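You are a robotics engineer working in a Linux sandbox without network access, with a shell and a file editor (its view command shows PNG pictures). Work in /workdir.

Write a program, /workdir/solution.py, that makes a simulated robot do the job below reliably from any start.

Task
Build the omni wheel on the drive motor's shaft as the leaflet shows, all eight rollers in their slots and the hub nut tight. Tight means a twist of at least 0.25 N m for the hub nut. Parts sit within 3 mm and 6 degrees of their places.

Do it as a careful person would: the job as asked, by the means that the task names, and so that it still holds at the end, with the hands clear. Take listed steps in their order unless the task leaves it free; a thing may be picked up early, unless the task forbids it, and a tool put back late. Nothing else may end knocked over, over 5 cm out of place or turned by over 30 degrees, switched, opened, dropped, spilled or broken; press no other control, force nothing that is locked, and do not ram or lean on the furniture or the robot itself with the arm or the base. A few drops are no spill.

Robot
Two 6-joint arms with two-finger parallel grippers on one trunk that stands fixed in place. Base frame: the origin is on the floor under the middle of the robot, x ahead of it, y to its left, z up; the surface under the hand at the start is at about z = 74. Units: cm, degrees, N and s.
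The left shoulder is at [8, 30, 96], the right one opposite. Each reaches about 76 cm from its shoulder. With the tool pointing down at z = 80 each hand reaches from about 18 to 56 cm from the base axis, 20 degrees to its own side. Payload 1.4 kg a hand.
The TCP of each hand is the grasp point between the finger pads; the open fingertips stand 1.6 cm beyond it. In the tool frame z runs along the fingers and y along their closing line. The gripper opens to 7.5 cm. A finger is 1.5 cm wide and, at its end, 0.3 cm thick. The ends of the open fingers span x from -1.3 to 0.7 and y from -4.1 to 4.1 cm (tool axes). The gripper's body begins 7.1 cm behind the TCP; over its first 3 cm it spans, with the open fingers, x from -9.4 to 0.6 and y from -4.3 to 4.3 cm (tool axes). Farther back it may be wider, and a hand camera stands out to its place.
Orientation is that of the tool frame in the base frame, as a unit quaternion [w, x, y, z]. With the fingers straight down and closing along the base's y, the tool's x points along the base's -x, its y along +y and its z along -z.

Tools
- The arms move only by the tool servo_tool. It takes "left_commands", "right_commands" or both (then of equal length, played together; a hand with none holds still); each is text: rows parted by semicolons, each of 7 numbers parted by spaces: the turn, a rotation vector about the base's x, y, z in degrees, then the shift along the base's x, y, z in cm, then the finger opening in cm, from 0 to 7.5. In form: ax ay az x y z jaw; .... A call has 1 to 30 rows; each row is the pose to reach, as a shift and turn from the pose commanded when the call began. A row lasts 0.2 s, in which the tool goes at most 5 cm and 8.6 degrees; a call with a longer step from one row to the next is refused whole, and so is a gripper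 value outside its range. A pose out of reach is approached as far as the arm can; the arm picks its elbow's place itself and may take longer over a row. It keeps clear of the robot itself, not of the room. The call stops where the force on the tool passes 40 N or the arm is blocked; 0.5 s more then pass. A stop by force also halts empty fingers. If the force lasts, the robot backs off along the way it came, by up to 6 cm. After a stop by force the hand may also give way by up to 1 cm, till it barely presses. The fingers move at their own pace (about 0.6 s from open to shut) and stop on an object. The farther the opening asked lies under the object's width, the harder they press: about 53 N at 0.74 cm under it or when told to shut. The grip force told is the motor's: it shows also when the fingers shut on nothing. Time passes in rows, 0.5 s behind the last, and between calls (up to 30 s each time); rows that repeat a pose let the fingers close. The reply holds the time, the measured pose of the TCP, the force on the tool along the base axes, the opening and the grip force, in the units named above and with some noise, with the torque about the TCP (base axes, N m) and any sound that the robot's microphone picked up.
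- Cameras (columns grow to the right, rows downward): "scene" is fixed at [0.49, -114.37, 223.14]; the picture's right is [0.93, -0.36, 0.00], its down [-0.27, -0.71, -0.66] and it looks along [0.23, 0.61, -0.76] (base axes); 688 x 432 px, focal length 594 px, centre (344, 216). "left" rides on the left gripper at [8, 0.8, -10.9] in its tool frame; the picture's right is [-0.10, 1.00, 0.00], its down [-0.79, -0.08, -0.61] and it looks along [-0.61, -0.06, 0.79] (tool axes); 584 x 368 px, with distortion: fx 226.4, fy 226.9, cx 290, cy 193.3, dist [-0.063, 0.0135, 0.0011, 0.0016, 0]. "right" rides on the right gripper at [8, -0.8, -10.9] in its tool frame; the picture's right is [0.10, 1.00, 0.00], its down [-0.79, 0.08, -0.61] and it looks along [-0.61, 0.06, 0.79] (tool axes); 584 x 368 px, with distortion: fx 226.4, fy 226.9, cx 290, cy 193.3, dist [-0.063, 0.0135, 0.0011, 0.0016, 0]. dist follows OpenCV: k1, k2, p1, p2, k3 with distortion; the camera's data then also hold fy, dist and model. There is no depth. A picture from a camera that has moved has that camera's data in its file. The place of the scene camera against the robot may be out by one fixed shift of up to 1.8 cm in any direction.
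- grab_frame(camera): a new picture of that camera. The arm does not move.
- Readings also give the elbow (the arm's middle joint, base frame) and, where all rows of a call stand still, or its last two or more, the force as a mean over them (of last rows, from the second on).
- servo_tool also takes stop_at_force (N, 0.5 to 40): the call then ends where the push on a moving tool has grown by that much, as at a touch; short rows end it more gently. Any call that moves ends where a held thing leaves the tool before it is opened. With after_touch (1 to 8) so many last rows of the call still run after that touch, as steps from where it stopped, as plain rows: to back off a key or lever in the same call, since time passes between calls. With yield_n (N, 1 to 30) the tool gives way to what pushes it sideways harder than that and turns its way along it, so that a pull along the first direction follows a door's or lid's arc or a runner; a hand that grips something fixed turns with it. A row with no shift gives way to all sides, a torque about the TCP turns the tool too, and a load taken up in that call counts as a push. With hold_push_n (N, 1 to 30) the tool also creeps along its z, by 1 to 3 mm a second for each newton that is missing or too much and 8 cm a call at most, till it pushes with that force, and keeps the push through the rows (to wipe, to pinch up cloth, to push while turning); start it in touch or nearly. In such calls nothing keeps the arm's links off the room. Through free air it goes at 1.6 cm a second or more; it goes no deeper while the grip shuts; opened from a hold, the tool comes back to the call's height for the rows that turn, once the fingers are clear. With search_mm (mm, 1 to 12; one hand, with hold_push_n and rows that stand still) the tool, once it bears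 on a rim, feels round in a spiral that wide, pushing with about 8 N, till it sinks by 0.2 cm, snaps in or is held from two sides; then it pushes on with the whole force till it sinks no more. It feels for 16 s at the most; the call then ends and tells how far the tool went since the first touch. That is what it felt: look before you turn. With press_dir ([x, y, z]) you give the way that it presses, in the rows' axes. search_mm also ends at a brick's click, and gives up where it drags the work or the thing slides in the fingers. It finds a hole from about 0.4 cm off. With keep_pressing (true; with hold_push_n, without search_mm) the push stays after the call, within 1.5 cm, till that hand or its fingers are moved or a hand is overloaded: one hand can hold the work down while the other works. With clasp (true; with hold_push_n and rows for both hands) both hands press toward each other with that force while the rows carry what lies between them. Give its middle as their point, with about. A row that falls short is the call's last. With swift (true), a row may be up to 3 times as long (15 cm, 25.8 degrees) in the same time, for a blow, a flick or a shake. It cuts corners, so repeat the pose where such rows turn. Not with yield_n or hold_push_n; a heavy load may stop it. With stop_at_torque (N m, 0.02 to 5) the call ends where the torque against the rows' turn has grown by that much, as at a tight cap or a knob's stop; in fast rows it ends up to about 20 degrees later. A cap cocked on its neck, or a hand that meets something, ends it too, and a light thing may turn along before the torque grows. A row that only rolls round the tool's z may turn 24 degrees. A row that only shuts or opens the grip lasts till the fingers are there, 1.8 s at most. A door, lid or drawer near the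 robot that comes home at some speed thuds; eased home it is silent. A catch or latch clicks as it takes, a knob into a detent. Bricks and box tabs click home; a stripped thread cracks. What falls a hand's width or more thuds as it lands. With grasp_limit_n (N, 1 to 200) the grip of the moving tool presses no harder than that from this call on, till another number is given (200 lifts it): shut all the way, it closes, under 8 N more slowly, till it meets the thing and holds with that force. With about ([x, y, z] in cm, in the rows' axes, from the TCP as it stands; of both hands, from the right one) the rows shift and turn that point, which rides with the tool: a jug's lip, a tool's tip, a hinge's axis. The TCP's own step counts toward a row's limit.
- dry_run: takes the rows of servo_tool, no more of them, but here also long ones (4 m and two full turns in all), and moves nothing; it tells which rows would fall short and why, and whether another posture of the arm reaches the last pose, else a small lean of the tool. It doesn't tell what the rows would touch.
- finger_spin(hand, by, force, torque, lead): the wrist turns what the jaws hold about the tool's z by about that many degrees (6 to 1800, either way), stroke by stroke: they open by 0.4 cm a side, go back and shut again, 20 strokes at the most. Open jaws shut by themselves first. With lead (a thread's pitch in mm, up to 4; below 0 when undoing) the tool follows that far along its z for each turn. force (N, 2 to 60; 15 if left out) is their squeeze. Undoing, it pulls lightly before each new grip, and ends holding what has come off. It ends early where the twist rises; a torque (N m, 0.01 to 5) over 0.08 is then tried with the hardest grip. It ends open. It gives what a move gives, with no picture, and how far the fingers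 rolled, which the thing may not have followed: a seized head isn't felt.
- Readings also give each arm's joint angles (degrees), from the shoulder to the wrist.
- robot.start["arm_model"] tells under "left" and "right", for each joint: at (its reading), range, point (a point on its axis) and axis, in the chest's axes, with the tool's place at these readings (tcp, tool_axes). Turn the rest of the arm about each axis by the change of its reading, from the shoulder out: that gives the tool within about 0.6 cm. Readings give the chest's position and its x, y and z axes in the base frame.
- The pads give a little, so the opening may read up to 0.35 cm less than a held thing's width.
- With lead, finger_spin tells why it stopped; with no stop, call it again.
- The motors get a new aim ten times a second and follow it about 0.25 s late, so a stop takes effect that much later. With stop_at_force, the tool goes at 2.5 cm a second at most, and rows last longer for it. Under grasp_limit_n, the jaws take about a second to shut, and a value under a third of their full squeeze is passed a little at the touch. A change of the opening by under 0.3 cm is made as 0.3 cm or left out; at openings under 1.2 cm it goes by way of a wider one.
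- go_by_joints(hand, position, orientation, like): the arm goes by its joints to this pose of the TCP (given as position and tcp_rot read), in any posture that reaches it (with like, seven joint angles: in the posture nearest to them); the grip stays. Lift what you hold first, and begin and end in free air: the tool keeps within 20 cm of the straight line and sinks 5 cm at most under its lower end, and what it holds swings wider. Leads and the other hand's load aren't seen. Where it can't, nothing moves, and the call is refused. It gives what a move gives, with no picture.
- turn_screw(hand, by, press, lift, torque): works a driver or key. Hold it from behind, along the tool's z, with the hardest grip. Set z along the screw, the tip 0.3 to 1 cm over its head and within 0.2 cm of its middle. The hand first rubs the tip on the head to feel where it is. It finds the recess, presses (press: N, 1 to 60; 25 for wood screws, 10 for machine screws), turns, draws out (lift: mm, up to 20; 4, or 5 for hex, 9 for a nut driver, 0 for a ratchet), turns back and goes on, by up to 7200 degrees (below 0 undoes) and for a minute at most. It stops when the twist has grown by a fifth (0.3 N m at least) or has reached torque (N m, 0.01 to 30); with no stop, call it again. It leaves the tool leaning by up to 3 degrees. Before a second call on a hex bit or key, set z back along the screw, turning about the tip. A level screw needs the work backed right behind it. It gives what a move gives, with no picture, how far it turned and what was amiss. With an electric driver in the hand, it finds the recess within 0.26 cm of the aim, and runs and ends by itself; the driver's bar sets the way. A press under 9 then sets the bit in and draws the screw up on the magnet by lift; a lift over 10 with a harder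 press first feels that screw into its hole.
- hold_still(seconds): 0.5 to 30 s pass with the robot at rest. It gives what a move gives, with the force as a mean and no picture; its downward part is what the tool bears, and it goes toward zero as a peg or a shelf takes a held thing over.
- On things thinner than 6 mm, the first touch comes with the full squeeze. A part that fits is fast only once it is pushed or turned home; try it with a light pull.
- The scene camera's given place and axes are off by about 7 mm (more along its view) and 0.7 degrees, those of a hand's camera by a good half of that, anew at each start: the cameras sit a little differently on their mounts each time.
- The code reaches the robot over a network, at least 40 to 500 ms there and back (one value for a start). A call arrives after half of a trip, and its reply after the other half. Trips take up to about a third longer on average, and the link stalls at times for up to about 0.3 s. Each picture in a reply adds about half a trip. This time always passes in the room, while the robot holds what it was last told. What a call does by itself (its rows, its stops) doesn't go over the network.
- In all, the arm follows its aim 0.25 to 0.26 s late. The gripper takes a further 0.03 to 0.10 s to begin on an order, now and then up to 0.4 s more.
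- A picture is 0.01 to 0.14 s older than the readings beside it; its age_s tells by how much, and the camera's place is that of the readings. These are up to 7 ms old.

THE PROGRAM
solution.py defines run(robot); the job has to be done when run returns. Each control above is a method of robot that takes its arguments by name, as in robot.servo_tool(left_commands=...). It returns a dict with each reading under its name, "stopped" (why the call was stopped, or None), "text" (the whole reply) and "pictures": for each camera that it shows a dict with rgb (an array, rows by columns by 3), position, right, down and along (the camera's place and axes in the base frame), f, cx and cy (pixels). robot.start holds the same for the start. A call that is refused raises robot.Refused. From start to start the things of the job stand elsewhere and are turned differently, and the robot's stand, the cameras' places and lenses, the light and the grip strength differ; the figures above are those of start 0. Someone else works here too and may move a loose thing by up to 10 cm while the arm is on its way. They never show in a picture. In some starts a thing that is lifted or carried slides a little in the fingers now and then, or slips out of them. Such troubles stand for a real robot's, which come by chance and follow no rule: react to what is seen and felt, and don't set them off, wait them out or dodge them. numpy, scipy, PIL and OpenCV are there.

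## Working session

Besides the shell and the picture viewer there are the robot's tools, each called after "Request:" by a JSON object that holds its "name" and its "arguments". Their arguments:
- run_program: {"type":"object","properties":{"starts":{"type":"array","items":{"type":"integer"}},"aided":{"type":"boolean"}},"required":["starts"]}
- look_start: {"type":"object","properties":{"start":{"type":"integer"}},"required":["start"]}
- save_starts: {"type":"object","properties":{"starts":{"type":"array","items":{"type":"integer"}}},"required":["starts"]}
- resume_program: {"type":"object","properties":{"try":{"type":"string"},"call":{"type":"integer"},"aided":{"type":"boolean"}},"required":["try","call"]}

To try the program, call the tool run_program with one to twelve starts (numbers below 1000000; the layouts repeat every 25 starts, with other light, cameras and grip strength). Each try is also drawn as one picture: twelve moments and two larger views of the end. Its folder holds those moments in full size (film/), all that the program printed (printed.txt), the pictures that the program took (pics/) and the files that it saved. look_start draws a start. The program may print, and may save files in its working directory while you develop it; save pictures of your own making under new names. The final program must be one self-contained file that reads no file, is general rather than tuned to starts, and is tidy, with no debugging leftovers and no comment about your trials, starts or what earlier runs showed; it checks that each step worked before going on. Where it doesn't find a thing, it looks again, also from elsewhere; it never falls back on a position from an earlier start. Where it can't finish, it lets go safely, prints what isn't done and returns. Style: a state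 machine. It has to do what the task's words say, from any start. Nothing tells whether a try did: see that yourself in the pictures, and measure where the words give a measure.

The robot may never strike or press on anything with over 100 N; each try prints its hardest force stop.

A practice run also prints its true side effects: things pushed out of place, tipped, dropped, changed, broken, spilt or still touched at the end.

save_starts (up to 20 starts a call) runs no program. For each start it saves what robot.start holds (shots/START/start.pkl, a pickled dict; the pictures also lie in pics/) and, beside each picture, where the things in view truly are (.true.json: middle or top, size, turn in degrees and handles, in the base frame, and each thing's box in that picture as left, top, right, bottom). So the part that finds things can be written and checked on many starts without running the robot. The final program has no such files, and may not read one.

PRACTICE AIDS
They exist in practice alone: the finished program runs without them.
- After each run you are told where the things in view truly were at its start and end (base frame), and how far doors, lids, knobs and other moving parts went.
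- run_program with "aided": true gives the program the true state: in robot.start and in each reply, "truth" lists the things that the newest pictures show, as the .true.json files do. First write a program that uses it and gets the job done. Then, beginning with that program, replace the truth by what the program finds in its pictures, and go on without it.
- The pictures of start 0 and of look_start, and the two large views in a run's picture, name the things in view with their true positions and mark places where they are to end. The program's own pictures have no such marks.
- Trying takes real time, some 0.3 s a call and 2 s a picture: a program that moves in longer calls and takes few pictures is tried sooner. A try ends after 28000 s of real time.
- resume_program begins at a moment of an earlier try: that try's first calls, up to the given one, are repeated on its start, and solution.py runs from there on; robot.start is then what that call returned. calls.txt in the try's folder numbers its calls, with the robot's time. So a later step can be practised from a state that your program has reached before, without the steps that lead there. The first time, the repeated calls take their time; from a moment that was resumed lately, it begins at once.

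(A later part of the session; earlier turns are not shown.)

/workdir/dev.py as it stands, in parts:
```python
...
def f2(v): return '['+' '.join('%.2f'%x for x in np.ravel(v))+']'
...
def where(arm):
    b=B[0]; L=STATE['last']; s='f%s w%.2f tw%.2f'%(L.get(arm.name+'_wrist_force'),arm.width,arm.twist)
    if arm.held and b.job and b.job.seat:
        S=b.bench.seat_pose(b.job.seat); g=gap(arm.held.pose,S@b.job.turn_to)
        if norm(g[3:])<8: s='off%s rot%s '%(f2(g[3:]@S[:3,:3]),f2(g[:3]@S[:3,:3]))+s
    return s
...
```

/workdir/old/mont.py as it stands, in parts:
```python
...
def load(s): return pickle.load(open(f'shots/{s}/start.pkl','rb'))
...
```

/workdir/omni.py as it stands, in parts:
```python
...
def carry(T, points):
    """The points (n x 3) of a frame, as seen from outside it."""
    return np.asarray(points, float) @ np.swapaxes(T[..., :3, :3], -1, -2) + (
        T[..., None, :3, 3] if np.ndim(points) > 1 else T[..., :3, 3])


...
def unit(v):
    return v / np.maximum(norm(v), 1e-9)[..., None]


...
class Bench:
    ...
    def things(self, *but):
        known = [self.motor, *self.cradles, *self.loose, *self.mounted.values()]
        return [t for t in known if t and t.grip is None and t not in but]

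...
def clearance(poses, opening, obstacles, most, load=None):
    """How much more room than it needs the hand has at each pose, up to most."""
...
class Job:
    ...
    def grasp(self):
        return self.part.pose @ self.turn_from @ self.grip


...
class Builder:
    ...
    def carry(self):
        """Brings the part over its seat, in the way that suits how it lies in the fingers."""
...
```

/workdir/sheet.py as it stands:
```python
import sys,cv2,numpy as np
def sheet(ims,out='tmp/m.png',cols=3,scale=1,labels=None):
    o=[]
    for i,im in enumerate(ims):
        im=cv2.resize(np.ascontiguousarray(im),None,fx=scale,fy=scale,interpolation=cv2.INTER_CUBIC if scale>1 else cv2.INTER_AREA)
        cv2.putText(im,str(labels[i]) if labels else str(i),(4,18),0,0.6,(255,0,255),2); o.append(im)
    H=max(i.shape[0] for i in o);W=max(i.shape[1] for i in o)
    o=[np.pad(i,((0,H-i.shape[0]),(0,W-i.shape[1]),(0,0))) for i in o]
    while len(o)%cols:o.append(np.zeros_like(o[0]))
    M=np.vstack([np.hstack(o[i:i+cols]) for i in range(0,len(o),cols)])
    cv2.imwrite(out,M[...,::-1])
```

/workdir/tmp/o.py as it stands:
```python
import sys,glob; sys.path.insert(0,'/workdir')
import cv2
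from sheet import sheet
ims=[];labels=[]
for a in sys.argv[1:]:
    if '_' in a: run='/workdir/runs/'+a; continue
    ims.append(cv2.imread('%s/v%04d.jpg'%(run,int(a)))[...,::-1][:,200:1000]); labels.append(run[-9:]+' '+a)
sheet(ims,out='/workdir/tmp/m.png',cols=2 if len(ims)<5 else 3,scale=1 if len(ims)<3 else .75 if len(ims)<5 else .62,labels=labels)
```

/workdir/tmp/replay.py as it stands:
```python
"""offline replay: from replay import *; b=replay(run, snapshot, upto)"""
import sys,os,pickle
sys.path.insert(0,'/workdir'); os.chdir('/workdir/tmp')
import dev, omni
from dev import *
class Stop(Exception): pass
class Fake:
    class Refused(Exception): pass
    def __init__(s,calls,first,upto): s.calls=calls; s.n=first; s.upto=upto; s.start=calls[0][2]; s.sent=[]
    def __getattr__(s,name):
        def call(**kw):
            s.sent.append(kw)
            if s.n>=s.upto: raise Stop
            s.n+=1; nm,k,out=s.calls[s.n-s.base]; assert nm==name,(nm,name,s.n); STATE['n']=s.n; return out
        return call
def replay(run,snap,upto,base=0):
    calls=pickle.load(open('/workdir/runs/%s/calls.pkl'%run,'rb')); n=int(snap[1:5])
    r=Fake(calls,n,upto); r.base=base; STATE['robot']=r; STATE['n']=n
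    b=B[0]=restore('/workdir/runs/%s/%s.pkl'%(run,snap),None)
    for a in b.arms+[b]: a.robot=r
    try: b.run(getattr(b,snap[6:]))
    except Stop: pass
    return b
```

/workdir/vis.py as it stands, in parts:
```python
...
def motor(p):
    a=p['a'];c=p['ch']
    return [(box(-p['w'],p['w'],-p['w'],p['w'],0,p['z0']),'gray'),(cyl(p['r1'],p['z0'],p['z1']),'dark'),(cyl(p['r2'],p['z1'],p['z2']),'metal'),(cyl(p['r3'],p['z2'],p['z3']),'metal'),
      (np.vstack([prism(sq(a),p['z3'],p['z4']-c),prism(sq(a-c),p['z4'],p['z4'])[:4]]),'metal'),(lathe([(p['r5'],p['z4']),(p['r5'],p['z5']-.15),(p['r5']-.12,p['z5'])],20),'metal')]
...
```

Request:
{"name": "run_program", "arguments": {"starts": [100,101,102,103,104,105,106,107,108,109,111,113], "aided": false}}

```text
start 100: the program ran to its end; ended at 1143 s after 523 calls; force stops 0; side effects: none; picture: runs/043_start100/film.png
truly, at the start (base frame, cm): slotted wheel half middle [33.3, 2.2, 75.4], turned 32.0 degrees; wheel cover middle [40.1, -18.3, 74.9], turned 173.0 degrees; roller middle [53.7, 25.2, 76.1], turned -68.0 degrees; roller middle [58.0, 27.0, 76.1], turned -68.0 degrees; roller middle [62.2, 28.7, 76.1], turned -68.0 degrees; roller middle [66.5, 30.5, 76.1], turned -68.0 degrees; roller middle [41.7, -32.3, 76.1], turned -110.0 degrees; roller middle [46.0, -33.9, 76.1], turned -110.0 degrees; roller middle [50.4, -35.5, 76.1], turned -110.0 degrees; roller middle [54.7, -37.1, 76.1], turned -110.0 degrees; hub nut middle [56.4, -16.0, 74.9], turned 150.0 degrees; roller cradle middle [48.2, -34.8, 75.1], turned -110.0 degrees
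truly, at the end (base frame, cm): slotted wheel half middle [49.5, -5.0, 83.2], turned -3.0 degrees; wheel cover middle [49.5, -5.0, 83.9], turned 87.0 degrees; roller middle [45.4, -0.6, 82.6], turned 42.0 degrees; roller middle [49.7, 1.0, 82.6], turned -2.0 degrees; roller middle [53.9, -0.9, 82.6], turned -48.0 degrees; roller middle [43.5, -4.8, 82.6], turned -93.0 degrees; roller middle [53.6, -9.4, 82.6], turned -137.0 degrees; roller middle [49.3, -11.0, 82.6], turned 178.0 degrees; roller middle [45.1, -9.1, 82.6], turned 132.0 degrees; roller middle [55.5, -5.2, 82.6], turned -93.0 degrees; hub nut middle [49.5, -5.0, 85.7], turned 9.0 degrees; roller cradle middle [48.3, -34.7, 75.1], turned -110.0 degrees
@113 Setback: the cradle is not where it was
@123 Setback: the cradle is not where it was
The wheel is built and its nut is tight.
half:1/1/1 roller:8/8/8 cover:1/1/1 nut:1/1/1 real 714 s

start 101: the program ran to its end; ended at 1008 s after 477 calls; force stops 0; side effects: none; picture: runs/043_start101/film.png
truly, at the start (base frame, cm): slotted wheel half middle [39.2, 33.7, 75.4], turned -34.0 degrees; wheel cover middle [48.4, -1.4, 74.9], turned 17.0 degrees; roller middle [37.0, 51.1, 76.1], turned -86.0 degrees; roller middle [41.6, 51.4, 76.1], turned -86.0 degrees; roller middle [46.1, 51.7, 76.1], turned -86.0 degrees; roller middle [50.7, 52.0, 76.1], turned -86.0 degrees; roller middle [46.0, -22.1, 76.1], turned -78.0 degrees; roller middle [50.5, -21.2, 76.1], turned -78.0 degrees; roller middle [55.1, -20.2, 76.1], turned -78.0 degrees; roller middle [59.6, -19.3, 76.1], turned -78.0 degrees; hub nut middle [51.2, -34.4, 74.9], turned 37.0 degrees; roller cradle middle [52.9, -20.7, 75.1], turned -78.0 degrees; parts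 board middle [39.7, -71.0, 74.8], turned -90.0 degrees; tape measure middle [83.0, -32.0, 77.3], turned -65.0 degrees
truly, at the end (base frame, cm): slotted wheel half middle [44.5, 15.0, 83.2], turned -90.0 degrees; wheel cover middle [44.5, 15.0, 83.9], turned -90.0 degrees; roller middle [40.3, 19.2, 82.6], turned -135.0 degrees; roller middle [44.4, 21.0, 82.6], turned -179.0 degrees; roller middle [48.7, 19.2, 82.6], turned 135.0 degrees; roller middle [50.5, 15.0, 82.6], turned 91.0 degrees; roller middle [48.8, 10.7, 82.6], turned -134.0 degrees; roller middle [44.6, 9.0, 82.6], turned -180.0 degrees; roller middle [40.3, 10.7, 82.6], turned -45.0 degrees; roller middle [38.5, 14.9, 82.6], turned -90.0 degrees; hub nut middle [44.5, 15.0, 85.7], turned 19.0 degrees; roller cradle middle [43.7, 51.6, 75.1], turned -86.0 degrees; link middle [34.0, -71.0, 75.9], turned -90.0 degrees; parts board middle [39.7, -71.0, 74.8], turned -90.0 degrees
The wheel is built and its nut is tight.
half:1/1/1 roller:8/8/8 cover:1/1/1 nut:1/1/1 real 601 s

start 102: the program ran to its end; ended at 1312 s after 612 calls; force stops 1, the hardest at 40 N; side effects: ow nut is still touched; ow roller4 is still touched; picture: runs/043_start102/film.png
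truly, at the start (base frame, cm): slotted wheel half middle [46.2, 30.2, 75.4], turned 165.0 degrees; wheel cover middle [25.6, 6.0, 74.9], turned 90.0 degrees; roller middle [31.3, 50.6, 76.1], turned -101.0 degrees; roller middle [35.8, 49.6, 76.1], turned -101.0 degrees; roller middle [40.3, 48.7, 76.1], turned -101.0 degrees; roller middle [44.8, 47.8, 76.1], turned -101.0 degrees; roller middle [50.3, -15.2, 76.1], turned -84.0 degrees; roller middle [54.8, -14.7, 76.1], turned -84.0 degrees; roller middle [59.4, -14.3, 76.1], turned -84.0 degrees; roller middle [64.0, -13.8, 76.1], turned -84.0 degrees; hub nut middle [37.6, 6.4, 74.9], turned -97.0 degrees; roller cradle middle [57.2, -14.5, 75.1], turned -84.0 degrees; roller cradle middle [38.1, 49.2, 75.1], turned -101.0 degrees; parts board middle [39.7, -71.0, 74.8], turned -90.0 degrees; tape measure middle [83.0, -32.0, 77.3], turned -65.0 degrees
truly, at the end (base frame, cm): slotted wheel half middle [44.5, 15.0, 83.2], turned 87.0 degrees; wheel cover middle [44.5, 15.0, 83.9], turned 88.0 degrees; roller middle [40.4, 19.4, 82.6], turned -138.0 degrees; roller middle [44.7, 21.0, 82.7], turned 177.0 degrees; roller middle [48.9, 19.1, 82.7], turned 133.0 degrees; roller middle [50.5, 14.8, 82.7], turned 87.0 degrees; roller middle [40.1, 11.0, 82.6], turned 132.0 degrees; roller middle [38.5, 15.2, 82.6], turned -92.0 degrees; roller middle [48.5, 10.6, 82.7], turned -138.0 degrees; roller middle [44.3, 9.0, 82.6], turned 178.0 degrees; hub nut middle [38.4, 7.1, 74.9], turned -92.0 degrees; roller cradle middle [56.5, -14.6, 75.1], turned -84.0 degrees; roller cradle middle [38.1, 49.2, 75.1], turned -101.0 degrees; wheel leaflet middle [74.0, 13.9, 87.3], turned -82.0 degrees
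@94 Setback: the fingers missed the roller
@231 Setback: no hand can get at the roller
@244 Setback: the fingers missed the roller
@257 Setback: the roller is not where it was
@331 Setback: the roller is not where it was
@420 Setback: no hand can get at the roller
@474 Setback: the roller is not where it was
@488 Setback: the roller is not where it was
@569 Setback: the fingers missed the hub nut
@583 Setback: the fingers missed the hub nut
@597 Setback: the fingers missed the hub nut
@612 b.run()
                       ~~~~~^^
  File "/workdir/omni.py", line 1299, in run
    state = state()
  File "/workdir/dev.py", line 33, in g
    r=f(self,*a,**k); after(self,r,*a,**k); return r
  File "/workdir/omni.py", line 1476, in fetch
    raise Setback('the fingers missed the %s' % part.shape.name)
          ~~~~~~~^^^^^^^^^^^^^^^^^^^^^^^^^^^^^^^^^^^^^^^^^^^^^^^
  File "/workdir/dev.py", line 106, in si
    if SEEN[-4:]==[a]*4 and 'slipped' not in a[0]: raise RuntimeError('repeats')
                                                   ^^^^^^^^^^^^^^^^^^^^^^^^^^^^^
RuntimeError: repeats

half:1/1/1 roller:9/8/8 cover:1/1/1 nut:0/0/0 real 764 s

start 103: the program ran to its end; ended at 979 s after 470 calls; force stops 0; side effects: none; picture: runs/043_start103/film.png
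truly, at the start (base frame, cm): slotted wheel half middle [59.5, 25.5, 75.4], turned -84.0 degrees; wheel cover middle [55.4, -4.0, 74.9], turned -160.0 degrees; roller middle [48.5, 45.0, 76.1], turned -89.0 degrees; roller middle [53.1, 45.0, 76.1], turned -89.0 degrees; roller middle [57.7, 45.1, 76.1], turned -89.0 degrees; roller middle [62.3, 45.2, 76.1], turned -89.0 degrees; roller middle [39.1, -20.3, 76.1], turned -89.0 degrees; roller middle [43.7, -20.2, 76.1], turned -89.0 degrees; roller middle [48.3, -20.1, 76.1], turned -89.0 degrees; roller middle [52.9, -20.0, 76.1], turned -89.0 degrees; hub nut middle [35.7, 0.3, 74.9], turned -150.0 degrees; roller cradle middle [46.0, -20.1, 75.1], turned -89.0 degrees; roller cradle middle [55.5, 45.1, 75.1], turned -89.0 degrees
truly, at the end (base frame, cm): slotted wheel half middle [49.5, 10.0, 83.2], turned -90.0 degrees; wheel cover middle [49.6, 10.0, 83.9], turned 180.0 degrees; roller middle [45.3, 14.3, 82.6], turned -135.0 degrees; roller middle [49.5, 16.0, 82.6], turned 180.0 degrees; roller middle [53.8, 14.2, 82.6], turned 135.0 degrees; roller middle [55.5, 10.0, 82.6], turned 90.0 degrees; roller middle [53.8, 5.7, 82.6], turned -135.0 degrees; roller middle [45.3, 5.8, 82.6], turned 134.0 degrees; roller middle [49.5, 4.0, 82.6], turned -180.0 degrees; roller middle [43.5, 10.0, 82.6], turned -90.0 degrees; hub nut middle [49.5, 10.0, 85.7], turned 169.0 degrees; roller cradle middle [55.6, 45.1, 75.1], turned -89.0 degrees; link middle [39.0, -76.0, 75.9], turned -90.0 degrees; parts board middle [44.7, -76.0, 74.8], turned -90.0 degrees; roller cradle middle [46.1, -20.2, 75.1], turned -89.0 degrees
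The wheel is built and its nut is tight.
half:1/1/1 roller:8/8/8 cover:1/1/1 nut:1/1/1 real 595 s

start 104: the program ran to its end; ended at 1216 s after 485 calls; force stops 0; side effects: none; picture: runs/043_start104/film.png
truly, at the start (base frame, cm): slotted wheel half middle [53.6, 33.1, 75.4], turned -145.0 degrees; wheel cover middle [50.2, -5.8, 74.9], turned 146.0 degrees; roller middle [34.7, 54.6, 76.1], turned -118.0 degrees; roller middle [38.8, 52.5, 76.1], turned -118.0 degrees; roller middle [42.9, 50.3, 76.1], turned -118.0 degrees; roller middle [46.9, 48.1, 76.1], turned -118.0 degrees; roller middle [48.4, -25.0, 76.1], turned -95.0 degrees; roller middle [53.0, -25.5, 76.1], turned -95.0 degrees; roller middle [57.6, -25.9, 76.1], turned -95.0 degrees; roller middle [62.1, -26.4, 76.1], turned -95.0 degrees; hub nut middle [34.0, 15.2, 74.9], turned 19.0 degrees; roller cradle middle [55.3, -25.7, 75.1], turned -95.0 degrees; roller cradle middle [40.9, 51.4, 75.1], turned -118.0 degrees; link middle [39.0, -71.0, 75.9], turned -90.0 degrees; parts board middle [44.7, -71.0, 74.8], turned -90.0 degrees
truly, at the end (base frame, cm): slotted wheel half middle [49.5, 15.0, 83.2], turned 177.0 degrees; wheel cover middle [49.5, 15.0, 83.9], turned 88.0 degrees; roller middle [55.5, 14.8, 82.6], turned 87.0 degrees; roller middle [45.4, 19.4, 82.6], turned -138.0 degrees; roller middle [49.7, 21.0, 82.6], turned 177.0 degrees; roller middle [53.9, 19.1, 82.6], turned 133.0 degrees; roller middle [43.5, 15.2, 82.6], turned -93.0 degrees; roller middle [49.3, 9.0, 82.6], turned 178.0 degrees; roller middle [53.6, 10.6, 82.6], turned -137.0 degrees; roller middle [45.1, 10.9, 82.6], turned 132.0 degrees; hub nut middle [49.5, 15.0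, 85.7], turned -43.0 degrees; roller cradle middle [40.6, 51.5, 75.1], turned -118.0 degrees; link middle [39.0, -71.0, 75.9], turned -90.0 degrees; parts board middle [44.7, -71.0, 74.8], turned -90.0 degrees
The wheel is built and its nut is tight.
half:1/1/1 roller:10/8/8 cover:1/1/1 nut:1/1/1 real 620 s

start 105: the program ran to its end; ended at 1245 s after 497 calls; force stops 0; side effects: none; picture: runs/043_start105/film.png
truly, at the start (base frame, cm): slotted wheel half middle [52.2, 32.2, 75.4], turned 62.0 degrees; wheel cover middle [47.7, -2.1, 74.9], turned 111.0 degrees; roller middle [43.4, 47.1, 76.1], turned -67.0 degrees; roller middle [47.7, 48.9, 76.1], turned -67.0 degrees; roller middle [51.9, 50.7, 76.1], turned -67.0 degrees; roller middle [56.1, 52.5, 76.1], turned -67.0 degrees; roller middle [32.6, -24.8, 76.1], turned -89.0 degrees; roller middle [37.2, -24.7, 76.1], turned -89.0 degrees; roller middle [41.8, -24.6, 76.1], turned -89.0 degrees; roller middle [46.4, -24.5, 76.1], turned -89.0 degrees; hub nut middle [61.7, 4.7, 74.9], turned -139.0 degrees; roller cradle middle [39.6, -24.6, 75.1], turned -89.0 degrees; roller cradle middle [49.8, 49.8, 75.1], turned -67.0 degrees; link middle [39.0, -71.0, 75.9], turned -90.0 degrees; parts board middle [44.7, -71.0, 74.8], turned -90.0 degrees
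truly, at the end (base frame, cm): slotted wheel half middle [49.5, 15.0, 83.2], turned 1.0 degrees; wheel cover middle [49.5, 15.0, 83.9], turned 1.0 degrees; roller middle [55.5, 15.2, 82.6], turned 91.0 degrees; roller middle [45.2, 19.1, 82.6], turned -134.0 degrees; roller middle [49.4, 21.0, 82.6], turned -179.0 degrees; roller middle [53.6, 19.4, 82.6], turned 136.0 degrees; roller middle [53.9, 10.9, 82.6], turned 46.0 degrees; roller middle [45.3, 10.7, 82.6], turned 136.0 degrees; roller middle [49.7, 9.0, 82.6], turned -179.0 degrees; roller middle [43.5, 14.8, 82.6], turned -89.0 degrees; hub nut middle [49.5, 15.0, 85.7], turned -159.0 degrees; roller cradle middle [49.5, 49.7, 75.1], turned -67.0 degrees; link middle [39.0, -71.0, 75.9], turned -90.0 degrees; roller cradle middle [39.5, -24.5, 75.1], turned -89.0 degrees; parts board middle [44.7, -71.0, 74.8], turned -90.0 degrees
The wheel is built and its nut is tight.
half:1/1/1 roller:8/8/8 cover:1/1/1 nut:1/1/1 real 655 s

start 106: the program ran to its end; ended at 1010 s after 468 calls; force stops 0; side effects: none; picture: runs/043_start106/film.png
truly, at the start (base frame, cm): slotted wheel half middle [30.8, 22.7, 75.4], turned -97.0 degrees; wheel cover middle [34.2, 4.1, 74.9], turned -54.0 degrees; roller middle [34.2, 48.7, 76.1], turned -103.0 degrees; roller middle [38.7, 47.7, 76.1], turned -103.0 degrees; roller middle [43.2, 46.7, 76.1], turned -103.0 degrees; roller middle [47.6, 45.7, 76.1], turned -103.0 degrees; roller middle [42.9, -27.2, 76.1], turned -77.0 degrees; roller middle [47.4, -26.2, 76.1], turned -77.0 degrees; roller middle [51.9, -25.2, 76.1], turned -77.0 degrees; roller middle [56.4, -24.2, 76.1], turned -77.0 degrees; hub nut middle [49.6, -7.4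, 74.9], turned -131.0 degrees; roller cradle middle [49.7, -25.7, 75.1], turned -77.0 degrees; roller cradle middle [41.0, 47.2, 75.1], turned -103.0 degrees; parts board middle [39.7, -71.0, 74.8], turned -90.0 degrees; tape measure middle [83.0, -32.0, 77.3], turned -65.0 degrees
truly, at the end (base frame, cm): slotted wheel half middle [44.5, 15.0, 83.2], turned -1.0 degrees; wheel cover middle [44.5, 15.0, 83.9], turned -91.0 degrees; roller middle [40.4, 19.3, 82.6], turned -136.0 degrees; roller middle [44.6, 21.0, 82.6], turned 180.0 degrees; roller middle [48.8, 19.1, 82.6], turned 134.0 degrees; roller middle [50.5, 14.9, 82.6], turned 89.0 degrees; roller middle [48.6, 10.6, 82.6], turned 44.0 degrees; roller middle [44.4, 9.0, 82.6], turned 180.0 degrees; roller middle [38.5, 15.0, 82.6], turned -91.0 degrees; roller middle [40.2, 10.8, 82.6], turned 135.0 degrees; hub nut middle [44.5, 15.0, 85.7], turned -101.0 degrees; roller cradle middle [40.8, 47.2, 75.1], turned -103.0 degrees; link middle [34.0, -71.0, 75.9], turned -90.0 degrees; parts board middle [39.7, -71.0, 74.8], turned -90.0 degrees; roller cradle middle [49.5, -25.7, 75.1], turned -77.0 degrees
The wheel is built and its nut is tight.
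half:1/1/1 roller:8/8/8 cover:1/1/1 nut:1/1/1 real 612 s

start 107: the program ran to its end; ended at 1197 s after 525 calls; force stops 0; side effects: none; picture: runs/043_start107/film.png
truly, at the start (base frame, cm): slotted wheel half middle [58.6, 21.1, 75.4], turned -46.0 degrees; wheel cover middle [34.1, -1.3, 74.9], turned -96.0 degrees; roller middle [49.3, 37.7, 76.1], turned -60.0 degrees; roller middle [53.3, 39.9, 76.1], turned -60.0 degrees; roller middle [57.3, 42.2, 76.1], turned -60.0 degrees; roller middle [61.3, 44.5, 76.1], turned -60.0 degrees; roller middle [44.6, -26.3, 76.1], turned -109.0 degrees; roller middle [48.9, -27.8, 76.1], turned -109.0 degrees; roller middle [53.3, -29.3, 76.1], turned -109.0 degrees; roller middle [57.6, -30.8, 76.1], turned -109.0 degrees; hub nut middle [47.2, -40.2, 74.9], turned -85.0 degrees; roller cradle middle [51.2, -28.6, 75.1], turned -109.0 degrees
truly, at the end (base frame, cm): slotted wheel half middle [49.5, 5.0, 83.2], turned -90.0 degrees; wheel cover middle [49.5, 5.0, 83.9], turned -90.0 degrees; roller middle [53.8, 9.2, 82.6], turned -45.0 degrees; roller middle [55.5, 5.0, 82.6], turned -90.0 degrees; roller middle [45.3, 9.3, 82.6], turned 45.0 degrees; roller middle [49.6, 11.0, 82.6], turned 0.0 degrees; roller middle [53.8, 0.7, 82.6], turned -135.0 degrees; roller middle [49.5, -1.0, 82.6], turned -179.0 degrees; roller middle [45.3, 0.7, 82.6], turned -45.0 degrees; roller middle [43.5, 4.9, 82.6], turned -91.0 degrees; hub nut middle [49.5, 5.0, 85.7], turned -99.0 degrees; roller cradle middle [55.0, 40.9, 75.1], turned -61.0 degrees; roller cradle middle [51.0, -28.5, 75.1], turned -109.0 degrees
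The wheel is built and its nut is tight.
half:1/1/1 roller:8/8/8 cover:1/1/1 nut:3/1/1 real 653 s

start 108: the program ran to its end; ended at 1211 s after 598 calls; force stops 0; side effects: none; picture: runs/043_start108/film.png
truly, at the start (base frame, cm): slotted wheel half middle [35.8, 14.0, 75.4], turned 80.0 degrees; wheel cover middle [47.5, -10.2, 74.9], turned 18.0 degrees; roller middle [43.4, 38.2, 76.1], turned -54.0 degrees; roller middle [47.1, 40.9, 76.1], turned -54.0 degrees; roller middle [50.9, 43.6, 76.1], turned -54.0 degrees; roller middle [54.6, 46.2, 76.1], turned -54.0 degrees; roller middle [41.1, -31.8, 76.1], turned -75.0 degrees; roller middle [45.5, -30.6, 76.1], turned -75.0 degrees; roller middle [49.9, -29.4, 76.1], turned -75.0 degrees; roller middle [54.4, -28.1, 76.1], turned -75.0 degrees; hub nut middle [62.9, -13.8, 74.9], turned -148.0 degrees; roller cradle middle [47.8, -30.0, 75.1], turned -75.0 degrees; roller cradle middle [49.0, 42.3, 75.1], turned -54.0 degrees
truly, at the end (base frame, cm): slotted wheel half middle [49.5, 10.0, 83.2], turned -180.0 degrees; wheel cover middle [49.5, 10.0, 83.9], turned 0.0 degrees; roller middle [55.5, 10.1, 82.6], turned -90.0 degrees; roller middle [53.7, 14.3, 82.6], turned -45.0 degrees; roller middle [45.2, 14.2, 82.6], turned 45.0 degrees; roller middle [49.4, 16.0, 82.6], turned 1.0 degrees; roller middle [53.7, 5.8, 82.6], turned 46.0 degrees; roller middle [45.3, 5.7, 82.6], turned -45.0 degrees; roller middle [49.5, 4.0, 82.6], turned 0.0 degrees; roller middle [43.5, 9.9, 82.6], turned 90.0 degrees; hub nut middle [49.5, 10.0, 85.7], turned -159.0 degrees; roller cradle middle [48.8, 42.1, 75.1], turned -54.0 degrees; roller cradle middle [47.9, -29.9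, 75.1], turned -74.0 degrees; link middle [39.0, -76.0, 75.9], turned -90.0 degrees; parts board middle [44.7, -76.0, 74.8], turned -90.0 degrees
@268 Setback: the cradle is not where it was
@365 Setback: the cover slipped out of the fingers
The wheel is built and its nut is tight.
half:2/1/1 roller:9/8/8 cover:1/1/1 nut:1/1/1 real 690 s

start 109: the program ran to its end; ended at 1175 s after 598 calls; force stops 0; side effects: none; picture: runs/043_start109/film.png
truly, at the start (base frame, cm): slotted wheel half middle [51.5, 13.4, 75.4], turned -30.0 degrees; wheel cover middle [41.7, -20.0, 74.9], turned -149.0 degrees; roller middle [35.0, 28.6, 76.1], turned -84.0 degrees; roller middle [39.6, 29.0, 76.1], turned -84.0 degrees; roller middle [44.2, 29.5, 76.1], turned -84.0 degrees; roller middle [48.8, 29.9, 76.1], turned -84.0 degrees; roller middle [47.3, -42.8, 76.1], turned -94.0 degrees; roller middle [51.9, -43.0, 76.1], turned -94.0 degrees; roller middle [56.5, -43.3, 76.1], turned -94.0 degrees; roller middle [61.1, -43.6, 76.1], turned -94.0 degrees; hub nut middle [64.8, -33.9, 74.9], turned -20.0 degrees; roller cradle middle [42.0, 29.3, 75.1], turned -84.0 degrees; roller cradle middle [54.3, -43.2, 75.1], turned -94.0 degrees
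truly, at the end (base frame, cm): slotted wheel half middle [49.5, -5.0, 83.2], turned -90.0 degrees; wheel cover middle [49.5, -5.0, 83.9], turned -180.0 degrees; roller middle [53.8, -0.8, 82.6], turned -45.0 degrees; roller middle [43.5, -5.1, 82.6], turned 90.0 degrees; roller middle [45.3, -0.8, 82.6], turned 45.0 degrees; roller middle [49.5, 1.0, 82.6], turned -180.0 degrees; roller middle [55.5, -5.0, 82.6], turned 90.0 degrees; roller middle [53.8, -9.2, 82.6], turned 45.0 degrees; roller middle [49.5, -11.0, 82.6], turned 0.0 degrees; roller middle [45.3, -9.3, 82.6], turned -45.0 degrees; hub nut middle [49.5, -5.0, 85.7], turned -61.0 degrees; roller cradle middle [41.7, 29.1, 75.1], turned -84.0 degrees; roller cradle middle [53.8, -43.1, 75.1], turned -93.0 degrees
The wheel is built and its nut is tight.
half:6/4/1 roller:8/8/8 cover:1/1/1 nut:1/1/1 real 655 s

start 111: the program ran to its end; ended at 1170 s after 561 calls; force stops 0; side effects: none; picture: runs/043_start111/film.png
truly, at the start (base frame, cm): slotted wheel half middle [34.9, 17.9, 75.4], turned 31.0 degrees; wheel cover middle [60.8, -8.0, 74.9], turned -19.0 degrees; roller middle [42.8, 37.7, 76.1], turned -85.0 degrees; roller middle [47.4, 38.1, 76.1], turned -85.0 degrees; roller middle [52.0, 38.5, 76.1], turned -85.0 degrees; roller middle [56.6, 39.0, 76.1], turned -85.0 degrees; roller middle [34.5, -18.7, 76.1], turned -93.0 degrees; roller middle [39.1, -18.9, 76.1], turned -93.0 degrees; roller middle [43.7, -19.1, 76.1], turned -93.0 degrees; roller middle [48.3, -19.3, 76.1], turned -93.0 degrees; hub nut middle [44.7, -31.4, 74.9], turned 84.0 degrees; roller cradle middle [41.5, -19.0, 75.1], turned -93.0 degrees; roller cradle middle [49.8,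 38.3, 75.1], turned -85.0 degrees
truly, at the end (base frame, cm): slotted wheel half middle [49.5, 5.0, 83.2], turned -1.0 degrees; wheel cover middle [49.5, 5.0, 83.9], turned -1.0 degrees; roller middle [53.7, 0.7, 82.6], turned -136.0 degrees; roller middle [55.5, 4.9, 82.6], turned 89.0 degrees; roller middle [49.6, 11.0, 82.6], turned 179.0 degrees; roller middle [53.8, 9.1, 82.6], turned 133.0 degrees; roller middle [45.3, 9.3, 82.6], turned 44.0 degrees; roller middle [45.2, 0.8, 82.6], turned 134.0 degrees; roller middle [49.4, -1.0, 82.6], turned -1.0 degrees; roller middle [43.5, 5.2, 82.6], turned -91.0 degrees; hub nut middle [49.5, 5.0, 85.7], turned 78.0 degrees; roller cradle middle [49.8, 38.3, 75.1], turned -85.0 degrees; roller cradle middle [41.4, -19.0, 75.1], turned -93.0 degrees; link middle [39.0, -81.0, 75.9], turned -90.0 degrees
@263 Setback: the right arm cannot reach there
@314 Setback: the left arm cannot reach there
@355 Setback: the right arm cannot reach there
@359 Setback: the cover is not where it was
@367 Setback: the cover is not where it was
The wheel is built and its nut is tight.
half:1/1/1 roller:9/8/8 cover:1/1/1 nut:1/1/1 real 702 s

start 113: the program ran to its end; ended at 1154 s after 513 calls; force stops 0; side effects: none; picture: runs/043_start113/film.png
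truly, at the start (base frame, cm): slotted wheel half middle [49.3, 16.7, 75.4], turned 83.0 degrees; wheel cover middle [33.5, -4.8, 74.9], turned -32.0 degrees; roller middle [50.2, 33.3, 76.1], turned -105.0 degrees; roller middle [54.7, 32.1, 76.1], turned -105.0 degrees; roller middle [59.1, 30.9, 76.1], turned -105.0 degrees; roller middle [63.5, 29.7, 76.1], turned -105.0 degrees; roller middle [37.1, -37.5, 76.1], turned -114.0 degrees; roller middle [41.3, -39.4, 76.1], turned -114.0 degrees; roller middle [45.5, -41.2, 76.1], turned -114.0 degrees; roller middle [49.8, -43.1, 76.1], turned -114.0 degrees; hub nut middle [47.3, -16.5, 74.9], turned -170.0 degrees; roller cradle middle [43.5, -40.3, 75.1], turned -114.0 degrees; roller cradle middle [56.9, 31.5, 75.1], turned -105.0 degrees
truly, at the end (base frame, cm): slotted wheel half middle [49.5, 0.0, 83.2], turned -179.0 degrees; wheel cover middle [49.5, 0.0, 83.9], turned -89.0 degrees; roller middle [45.2, 4.2, 82.6], turned -134.0 degrees; roller middle [49.4, 6.0, 82.6], turned -179.0 degrees; roller middle [53.7, 4.3, 82.6], turned 136.0 degrees; roller middle [55.5, 0.1, 82.6], turned 91.0 degrees; roller middle [53.8, -4.2, 82.6], turned -134.0 degrees; roller middle [49.6, -6.0, 82.6], turned -179.0 degrees; roller middle [45.3, -4.3, 82.6], turned 136.0 degrees; roller middle [43.5, -0.1, 82.6], turned -89.0 degrees; hub nut middle [49.5, 0.0, 85.7], turned 169.0 degrees; roller cradle middle [43.5, -40.3, 75.1], turned -114.0 degrees; roller cradle middle [56.5, 31.6, 75.1], turned -105.0 degrees
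The wheel is built and its nut is tight.
half:1/1/1 roller:10/8/8 cover:1/1/1 nut:1/1/1 real 657 s
```

```bash
cd /workdir; f=runs/043_start102/dev.txt; head -14 $f | cut -c1-170; grep -n "SETBACK\| job\|!!" $f | cut -c1-170
```

```text
SURVEY @0 t=0
  motor [44.68 15.18 74.00] -0.2
  cradle [38.21 49.56 74.00] 77.8
  cradle [57.13 -14.56 74.00] 95.8
  slotted half [46.31 30.40 74.00] 74.5
  cover [25.64 6.16 74.00] -0.6
  hub nut [37.65 6.50 74.00] 8.5
 err [-0.08 0.73 0.11 -0.63 0.46 -0.94 0.09 0.16 0.53 0.06 0.06 -0.30] [-0.53 0.46 0.36]
 err [-0.53 1.64 1.47 -2.97 2.04 2.02 -0.09 -0.16 1.48 -0.01 -0.00 -0.35] [0.33 -0.24 -0.38]
CHOOSE @40 t=75
 job left slotted half [46.31 30.40 74.00] -> half cost 0.0 lean 15 roll 0
FETCH @40 t=75
   sweep 41 f[-1.7, -1.1, 0.3] w4.22 tw0.02
   fit 42 slotted half q0.92 n310 e295 b0.03 [0.02 0.51 0.04 -0.27 -0.08 0.09] 
11: job left slotted half [46.31 30.40 74.00] -> half cost 0.0 lean 15 roll 0
56: job right roller [63.99 -13.86 76.13] -> roller 7 cost 2.5 lean 20 roll 18
99: job right roller [59.34 -14.47 75.69] -> roller 8 cost 1.3 lean 30 roll 6
108:** SETBACK 94 the fingers missed the roller
131: job right roller [54.71 -14.67 75.68] -> roller 5 cost 0.2 lean 20 roll 0
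173: job left roller [44.95 48.10 76.13] -> roller 1 cost 0.0 lean 15 roll 0
230: job left roller [40.08 49.09 76.24] -> roller 2 cost 0.0 lean 15 roll 0
267: job left roller [35.59 49.90 76.30] -> roller 3 cost 0.0 lean 15 roll 0
304: job left roller [31.13 50.69 76.41] -> roller 4 cost 0.0 lean 15 roll 0
345:** SETBACK 231 no hand can get at the roller
357: job right roller [63.23 -13.93 75.62] -> roller 6 cost 2.5 lean 5 roll 18
366:** SETBACK 244 the fingers missed the roller
386: job left roller [48.06 -15.38 75.33] -> roller 6 cost 2.5 lean 35 roll 6
391:** SETBACK 257 the roller is not where it was
501: job left roller [49.11 -15.44 76.56] -> roller 8 cost 1.8 lean 25 roll 18
506:** SETBACK 331 the roller is not where it was
596: job right roller [49.41 -15.41 76.24] -> roller 6 cost 2.5 lean 10 roll 0
637:** SETBACK 420 no hand can get at the roller
735: job right roller [53.16 -17.13 75.20] -> roller 8 cost 3.8 lean 30 roll 3
739:** SETBACK 474 the roller is not where it was
763: job right roller [58.58 -14.36 75.97] -> roller 8 cost 6.3 lean 30 roll 9
767:** SETBACK 488 the roller is not where it was
793: job right roller [59.11 -14.20 75.44] -> roller 8 cost 8.1 lean 30 roll 6
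861: job left cover [25.64 6.16 74.00] -> cover cost 0.0 lean 15 roll 0
908: job left hub nut [37.65 6.50 74.00] -> nut cost 0.0 lean 20 roll 0
917:** SETBACK 569 the fingers missed the hub nut
931: job right hub nut [37.24 7.05 74.21] -> nut cost 1.1 lean 35 roll 0
941:** SETBACK 583 the fingers missed the hub nut
955: job left hub nut [37.99 7.02 74.20] -> nut cost 2.7 lean 20 roll 0
965:** SETBACK 597 the fingers missed the hub nut
979: job right hub nut [37.98 7.62 74.21] -> nut cost 3.7 lean 35 roll 0
988:    !! stopped 612 stopped in row 1 (right hand): the force on the tool passed its limit at 40 N (the readings are from after the stop); the commanded pose is now the
990:** SETBACK 612 the fingers missed the hub nut
```

```bash
cd /workdir; f=runs/043_start102/dev.txt; sed -n '56,70p;96,131p' $f | cut -c1-150; echo ...; sed -n '906,992p' $f | grep -v "sweep\|relax" | cut -c1-150
```

```text
 job right roller [63.99 -13.86 76.13] -> roller 7 cost 2.5 lean 20 roll 18
FETCH @64 t=120
   sweep 65 f[1.9, 1.1, 0.3] w3.81 tw0.03
   sweep 66 f[-3.4, -1.3, -0.2] w3.60 tw0.00
   fit 67 cradle q0.74 n275 e222 b-0.12 [-0.10 0.65 -0.42 0.04 -0.32 -0.40] 
   glide 68 f[-3.9, -1.1, 1.0] w3.60 tw-0.04
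   fit 69 cradle q0.82 n255 e226 b-0.25 [0.20 -0.02 0.19 -0.14 0.19 -0.02] 
   glide 70 f[-3.9, -0.8, 1.3] w3.60 tw0.02
   trim 70 f[-3.9, -0.8, 1.3] w3.60 tw0.02
   shut 71 f[-1.9, -0.2, 0.4] w2.41 tw0.03
   glide 72 f[-0.1, 0.2, -0.8] w2.41 tw0.01
   fit 73 roller q0.92 n29 e20 b-0.08 [-1.48 -0.18 -0.26 0.01 -0.02 0.02] 
CARRY @73 t=146
   sweep 74 off[0.19 0.03 3.76] rot[0.31 0.41 0.57] f[0.8, 2.6, 0.4] w2.41 tw0.01
   fit 75 roller q0.93 n30 e22 b-0.13 [-0.21 0.02 0.13 -0.06 -0.07 -0.03] 
   fit 87 roller q0.88 n29 e17 b0.09 [0.01 1.06 -0.19 -0.01 -0.03 -0.07] 
   seated roller 7 True [-0.01 -0.03 -0.07]
CHOOSE @87 t=172
 job right roller [59.34 -14.47 75.69] -> roller 8 cost 1.3 lean 30 roll 6
FETCH @87 t=172
   sweep 88 f[0.3, -0.8, 0.0] w3.60 tw-0.04
   fit 89 cradle q0.85 n234 e227 b-0.28 [0.00 0.26 0.24 -0.04 0.30 -0.05] 
   glide 90 f[-2.4, -0.4, 0.7] w3.60 tw0.00
   fit 91 cradle q0.87 n237 e234 b-0.33 [-0.02 -0.02 0.06 -0.02 -0.03 -0.01] 
   glide 92 f[-2.1, -1.9, 5.1] w3.60 tw0.00
   trim 93 f[-2.7, -1.6, 7.4] w3.60 tw0.01
   shut 94 f[1.2, 0.6, 0.0] w0.00 tw-0.01
** SETBACK 94 the fingers missed the roller
RECOVER @94 t=194
   relax 95 f[3.3, -0.2, 0.8] w0.00 tw0.03
   let_go 96 f[3.4, -0.2, 0.9] w0.78 tw-0.02
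   glide 97 f[0.6, 0.4, -1.5] w0.82 tw0.02
CHOOSE @97 t=199
SEARCH @97 t=199
   sweep 98 f[3.0, 0.5, 0.4] w0.82 tw0.00
   fit 99 roller q0.76 n19 e8 b0.00 [2.14 -0.64 -2.01 -10.72 -1.04 -0.28] x12
   fit 99 roller q0.30 n21 e-3 b-0.00 [0.25 -4.24 -91.43 12.90 -31.44 -0.18] x6
   fit 99 roller q0.89 n10 e5 b0.06 [-1.56 -1.02 -4.70 -7.01 -0.68 -0.36] x12
   fit 99 roller q0.77 n20 e7 b0.07 [-0.03 -0.73 -5.13 -0.90 -0.40 0.84] x12
   fit 99 roller q0.65 n16 e1 b0.02 [-1.85 -3.79 69.80 -14.26 24.40 0.65] x12
   fit 99 roller q0.64 n17 e6 b-0.20 [-7.01 2.75 -68.21 9.36 15.12 0.11] x6
   fit 99 roller q0.72 n8 e3 b0.00 [-1.34 -0.50 -53.56 11.11 13.26 0.39] x6
   fit 99 roller q0.49 n4 e1 b-0.00 [2.90 -1.05 -27.65 -13.07 31.45 7.65] x18
   fit 99 roller q0.00 n0 e0 b-0.03 [-1.27 0.10 -97.84 -13.11 52.08 -1.20] x18
   fit 99 roller q0.56 n13 e3 b-0.19 [-0.93 -0.75 -98.25 10.22 19.51 -0.47] x6
   fit 99 roller q0.51 n12 e1 b-0.08 [-0.71 -1.04 25.58 12.34 34.85 0.22] x6
   fit 99 roller q0.65 n10 e3 b0.02 [0.25 -0.79 -8.11 12.83 38.20 -0.51] x6
   sweep 100 f[-1.4, -0.7, 0.4] w0.82 tw0.02
   fit 101 roller q0.66 n21 e5 b0.23 [-2.24 -0.14 -0.68 -0.50 -0.15 -0.00] x5
CHOOSE @101 t=208
 job right roller [54.71 -14.67 75.68] -> roller 5 cost 0.2 lean 20 roll 0
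...
   seated cover True [-0.01 -0.02 -0.01]
CHOOSE @563 t=1205
 job left hub nut [37.65 6.50 74.00] -> nut cost 0.0 lean 20 roll 0
FETCH @563 t=1205
   fit 565 hub nut q1.00 n58 e47 b0.19 [-0.31 0.34 -0.52 -0.17 0.13 0.10] 
   glide 566 f[0.3, 0.6, 1.0] w6.46 tw0.01
   fit 567 hub nut q1.00 n59 e48 b0.09 [0.04 0.12 0.28 -0.06 0.01 0.04] 
   glide 568 f[-3.4, -1.9, 8.3] w6.46 tw0.15
   trim 568 f[-3.4, -1.9, 8.3] w6.46 tw0.15
   shut 569 f[-2.0, 0.6, 10.2] w0.00 tw0.02
** SETBACK 569 the fingers missed the hub nut
RECOVER @569 t=1218
   let_go 571 f[-0.2, 1.2, -0.5] w0.82 tw0.02
   glide 572 f[-1.0, 0.3, -1.0] w0.82 tw-0.01
CHOOSE @572 t=1224
SEARCH @572 t=1224
   fit 574 hub nut q0.98 n32 e22 b0.14 [0.14 -0.07 -2.40 0.16 0.09 -0.18] x3
   fit 576 hub nut q0.98 n56 e37 b0.29 [0.11 -0.11 2.11 -0.25 0.28 0.10] 
   fit 576 hub nut q0.98 n57 e37 b0.15 [-0.04 1.28 -0.09 -0.10 0.04 0.15] x2
   fit 576 hub nut q0.98 n50 e18 b-0.14 [177.94 25.12 -0.01 -0.14 0.08 2.44] x2
CHOOSE @576 t=1230
 job right hub nut [37.24 7.05 74.21] -> nut cost 1.1 lean 35 roll 0
FETCH @576 t=1230
   fit 579 hub nut q0.98 n56 e34 b-0.05 [-0.15 -1.07 0.29 -0.04 -0.55 -0.15] 
   glide 580 f[-1.0, -0.1, 0.1] w6.43 tw0.00
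   fit 581 hub nut q1.00 n54 e41 b-0.25 [0.21 -0.18 0.30 -0.23 -0.07 0.10] 
   glide 582 f[-7.2, -5.9, 11.1] w6.39 tw0.30
   trim 582 f[-7.2, -5.9, 11.1] w6.39 tw0.30
   shut 583 f[-1.8, -0.1, 4.5] w0.00 tw0.00
** SETBACK 583 the fingers missed the hub nut
RECOVER @583 t=1250
   let_go 585 f[0.7, -0.2, -0.4] w0.82 tw0.00
   glide 586 f[-0.1, 0.1, 0.0] w0.82 tw-0.01
CHOOSE @586 t=1255
SEARCH @586 t=1255
   fit 588 hub nut q1.00 n34 e28 b-0.03 [-0.37 0.04 3.11 1.30 1.01 -0.25] x3
   fit 590 hub nut q1.00 n54 e44 b0.13 [0.23 0.12 1.73 -0.15 -0.32 0.13] 
   fit 590 hub nut q1.00 n52 e41 b0.07 [-0.83 1.54 0.47 -0.14 -0.10 0.15] x2
   fit 590 hub nut q1.00 n47 e10 b0.41 [173.80 41.65 -5.59 0.04 0.03 2.22] x2
CHOOSE @590 t=1261
 job left hub nut [37.99 7.02 74.20] -> nut cost 2.7 lean 20 roll 0
FETCH @590 t=1261
   fit 593 hub nut q1.00 n57 e47 b0.17 [0.80 -1.67 0.10 0.15 0.57 -0.08] 
   glide 594 f[-0.7, -3.0, 3.4] w6.39 tw0.05
   fit 595 hub nut q1.00 n60 e48 b0.08 [-0.03 0.11 -0.20 -0.18 -0.18 0.03] 
   glide 596 f[-5.8, -2.6, 12.6] w6.39 tw0.29
   trim 596 f[-5.8, -2.6, 12.6] w6.39 tw0.29
   shut 597 f[-6.1, -2.6, 11.6] w0.00 tw0.11
** SETBACK 597 the fingers missed the hub nut
RECOVER @597 t=1280
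   let_go 599 f[-0.4, -0.3, 0.7] w0.82 tw0.00
   glide 600 f[-0.6, -0.4, -0.1] w0.82 tw-0.01
CHOOSE @600 t=1286
SEARCH @600 t=1286
   fit 602 hub nut q1.00 n33 e23 b0.13 [-0.06 -0.14 -2.79 0.37 -0.12 -0.14] x3
   fit 604 hub nut q0.99 n52 e38 b0.17 [0.21 -0.08 2.93 -0.23 0.29 0.09] 
   fit 604 hub nut q0.99 n53 e35 b0.06 [-0.32 0.90 -0.19 -0.12 0.04 0.13] x2
   fit 604 hub nut q1.00 n47 e16 b-0.37 [-174.55 -43.53 -1.53 -0.25 0.08 2.46] x2
CHOOSE @604 t=1292
 job right hub nut [37.98 7.62 74.21] -> nut cost 3.7 lean 35 roll 0
FETCH @604 t=1292
   fit 608 hub nut q1.00 n52 e37 b-0.09 [0.19 -0.60 -0.24 -0.06 -0.60 -0.12] 
   glide 609 f[-5.1, -1.9, 5.9] w6.43 tw0.22
   fit 610 hub nut q1.00 n50 e40 b-0.19 [0.16 -0.25 0.64 -0.24 0.09 -0.00] 
   glide 611 f[-12.7, -10.0, 17.8] w6.36 tw0.54
   trim 611 f[-12.7, -10.0, 17.8] w6.36 tw0.54
    !! stopped 612 stopped in row 1 (right hand): the force on the tool passed its limit at 40 N (the readings are from after the stop); the commanded
   shut 612 f[-0.6, -3.3, 3.0] w3.16 tw0.02
** SETBACK 612 the fingers missed the hub nut
Traceback (most recent call last):
  File "/workdir/dev.py", line 117, in run
```

```bash
cd /workdir/tmp; python3 o.py 043_start102 567 581 595 610
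```

```text
(no output)
```

View /workdir/tmp/m.png

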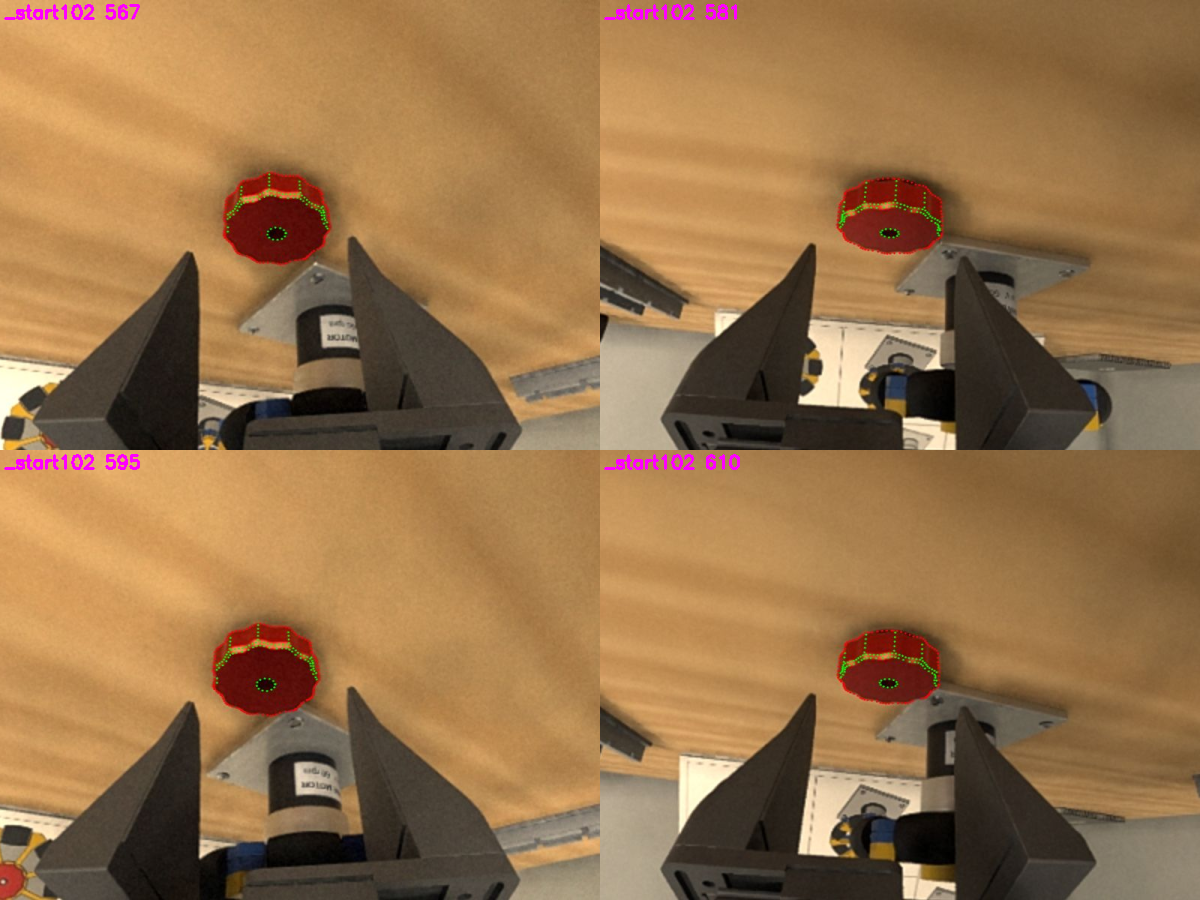

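```bash
cd /workdir/tmp; cat > t4.py <<'E'
from replay import *
calls=pickle.load(open('/workdir/runs/043_start102/calls.pkl','rb'))
for snap,n in(('s0563_choose',568),('s0576_choose',582),('s0590_choose',596),('s0604_choose',609),('s0604_choose',611)):
    b=replay('043_start102',snap,n); arm=b.arm; r=calls[n][2]
    T=arm.pose; R=T[:3,:3]
    F=np.array(r.get(arm.name+'_mean force',r[arm.name+'_wrist_force'])); M=np.array(r[arm.name+'_torque'])*100
    f,m=F@R,M@R; p=np.cross(f,m)/(f@f)
    print(n,arm.name,'miss',f2(gap(T,b.job.grasp)[3:]@R),'F tool',f2(f),'line',f2(p),f2(unit(f)),'at z=-6',f2(p+f*(-6-p[2])/f[2]))
    print('   motor',f2(b.bench.motor.place),'nut',f2(b.job.part.place),'clear',clearance(T[None],arm.width,b.bench.things(b.job.part),2),clearance(b.job.grasp[None],arm.width,list(b.bench.mounted.values()),2))
    pts=np.vstack([carry(inv(T)@t.pose,t.shape.edges[:,:3]) for t in b.bench.mounted.values()])
    for x0 in range(-10,0,1):
        s=pts[(pts[:,0]>x0)&(pts[:,0]<x0+1)&(np.abs(pts[:,1])<7)]
        if len(s): print('     x',x0,'min z',f2(s[s[:,2].argmin()]))
E
python3 t4.py
```

```text
568 left miss [-0.74 -0.10 -1.34] F tool [-0.48 0.63 -9.70] line [-5.83 4.54 0.58] [-0.05 0.06 -1.00] at z=-6 [-6.15 4.97 -6.00]
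   motor [44.81 15.20 74.26] nut [37.43 6.64 74.15] clear [0.97] [0.41]
     x -10 min z [-9.02 6.47 -3.47]
     x -9 min z [-8.00 5.25 -3.81]
     x -8 min z [-7.13 1.97 -4.17]
     x -7 min z [-6.56 4.15 -4.27]
     x -6 min z [-5.97 1.88 -3.66]
582 right miss [-1.25 0.42 -1.15] F tool [0.05 -3.78 -12.82] line [-5.27 5.74 -1.71] [0.00 -0.28 -0.96] at z=-6 [-5.25 4.48 -6.00]
   motor [44.81 15.20 74.26] nut [36.97 6.43 74.16] clear [0.77] [0.45]
     x -10 min z [-9.75 6.84 -1.64]
     x -9 min z [-8.02 3.36 -1.91]
     x -8 min z [-7.03 3.93 -2.65]
     x -7 min z [-6.07 4.85 -3.16]
     x -6 min z [-5.61 5.72 -3.46]
     x -5 min z [-4.91 6.95 -2.93]
596 left miss [-0.57 0.33 -1.69] F tool [1.38 1.51 -14.34] line [-6.16 3.42 -0.23] [0.10 0.10 -0.99] at z=-6 [-5.60 4.03 -6.00]
   motor [44.81 15.20 74.26] nut [37.96 7.41 74.14] clear [0.35] [-0.03]
     x -10 min z [-9.05 -4.17 -3.33]
     x -9 min z [-8.01 -3.09 -3.70]
     x -8 min z [-7.05 0.59 -4.01]
     x -7 min z [-6.20 -2.07 -4.21]
     x -6 min z [-5.92 0.57 -4.12]
609 right miss [-1.08 0.17 -2.42] F tool [0.83 -1.13 -7.31] line [-5.16 5.17 -1.38] [0.11 -0.15 -0.98] at z=-6 [-4.63 4.46 -6.00]
   motor [44.81 15.20 74.26] nut [37.93 7.02 74.10] clear [0.86] [0.3]
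     x -10 min z [-9.61 6.03 -1.18]
     x -9 min z [-8.03 5.84 -1.06]
     x -8 min z [-7.00 3.11 -1.97]
     x -7 min z [-6.04 6.92 -2.51]
     x -6 min z [-5.33 5.18 -2.87]
     x -5 min z [-4.88 6.35 -2.35]
611 right miss [-1.24 0.19 -1.88] F tool [1.59 -6.65 -21.82] line [-5.17 5.62 -2.09] [0.07 -0.29 -0.95] at z=-6 [-4.88 4.43 -6.00]
   motor [44.81 15.20 74.26] nut [37.69 7.11 74.09] clear [0.75] [0.39]
     x -10 min z [-9.63 6.01 -1.34]
     x -9 min z [-8.06 1.79 -1.32]
     x -8 min z [-7.04 2.96 -2.22]
     x -7 min z [-6.04 6.72 -2.74]
     x -6 min z [-5.39 5.14 -3.12]
     x -5 min z [-4.93 6.30 -2.60]
```

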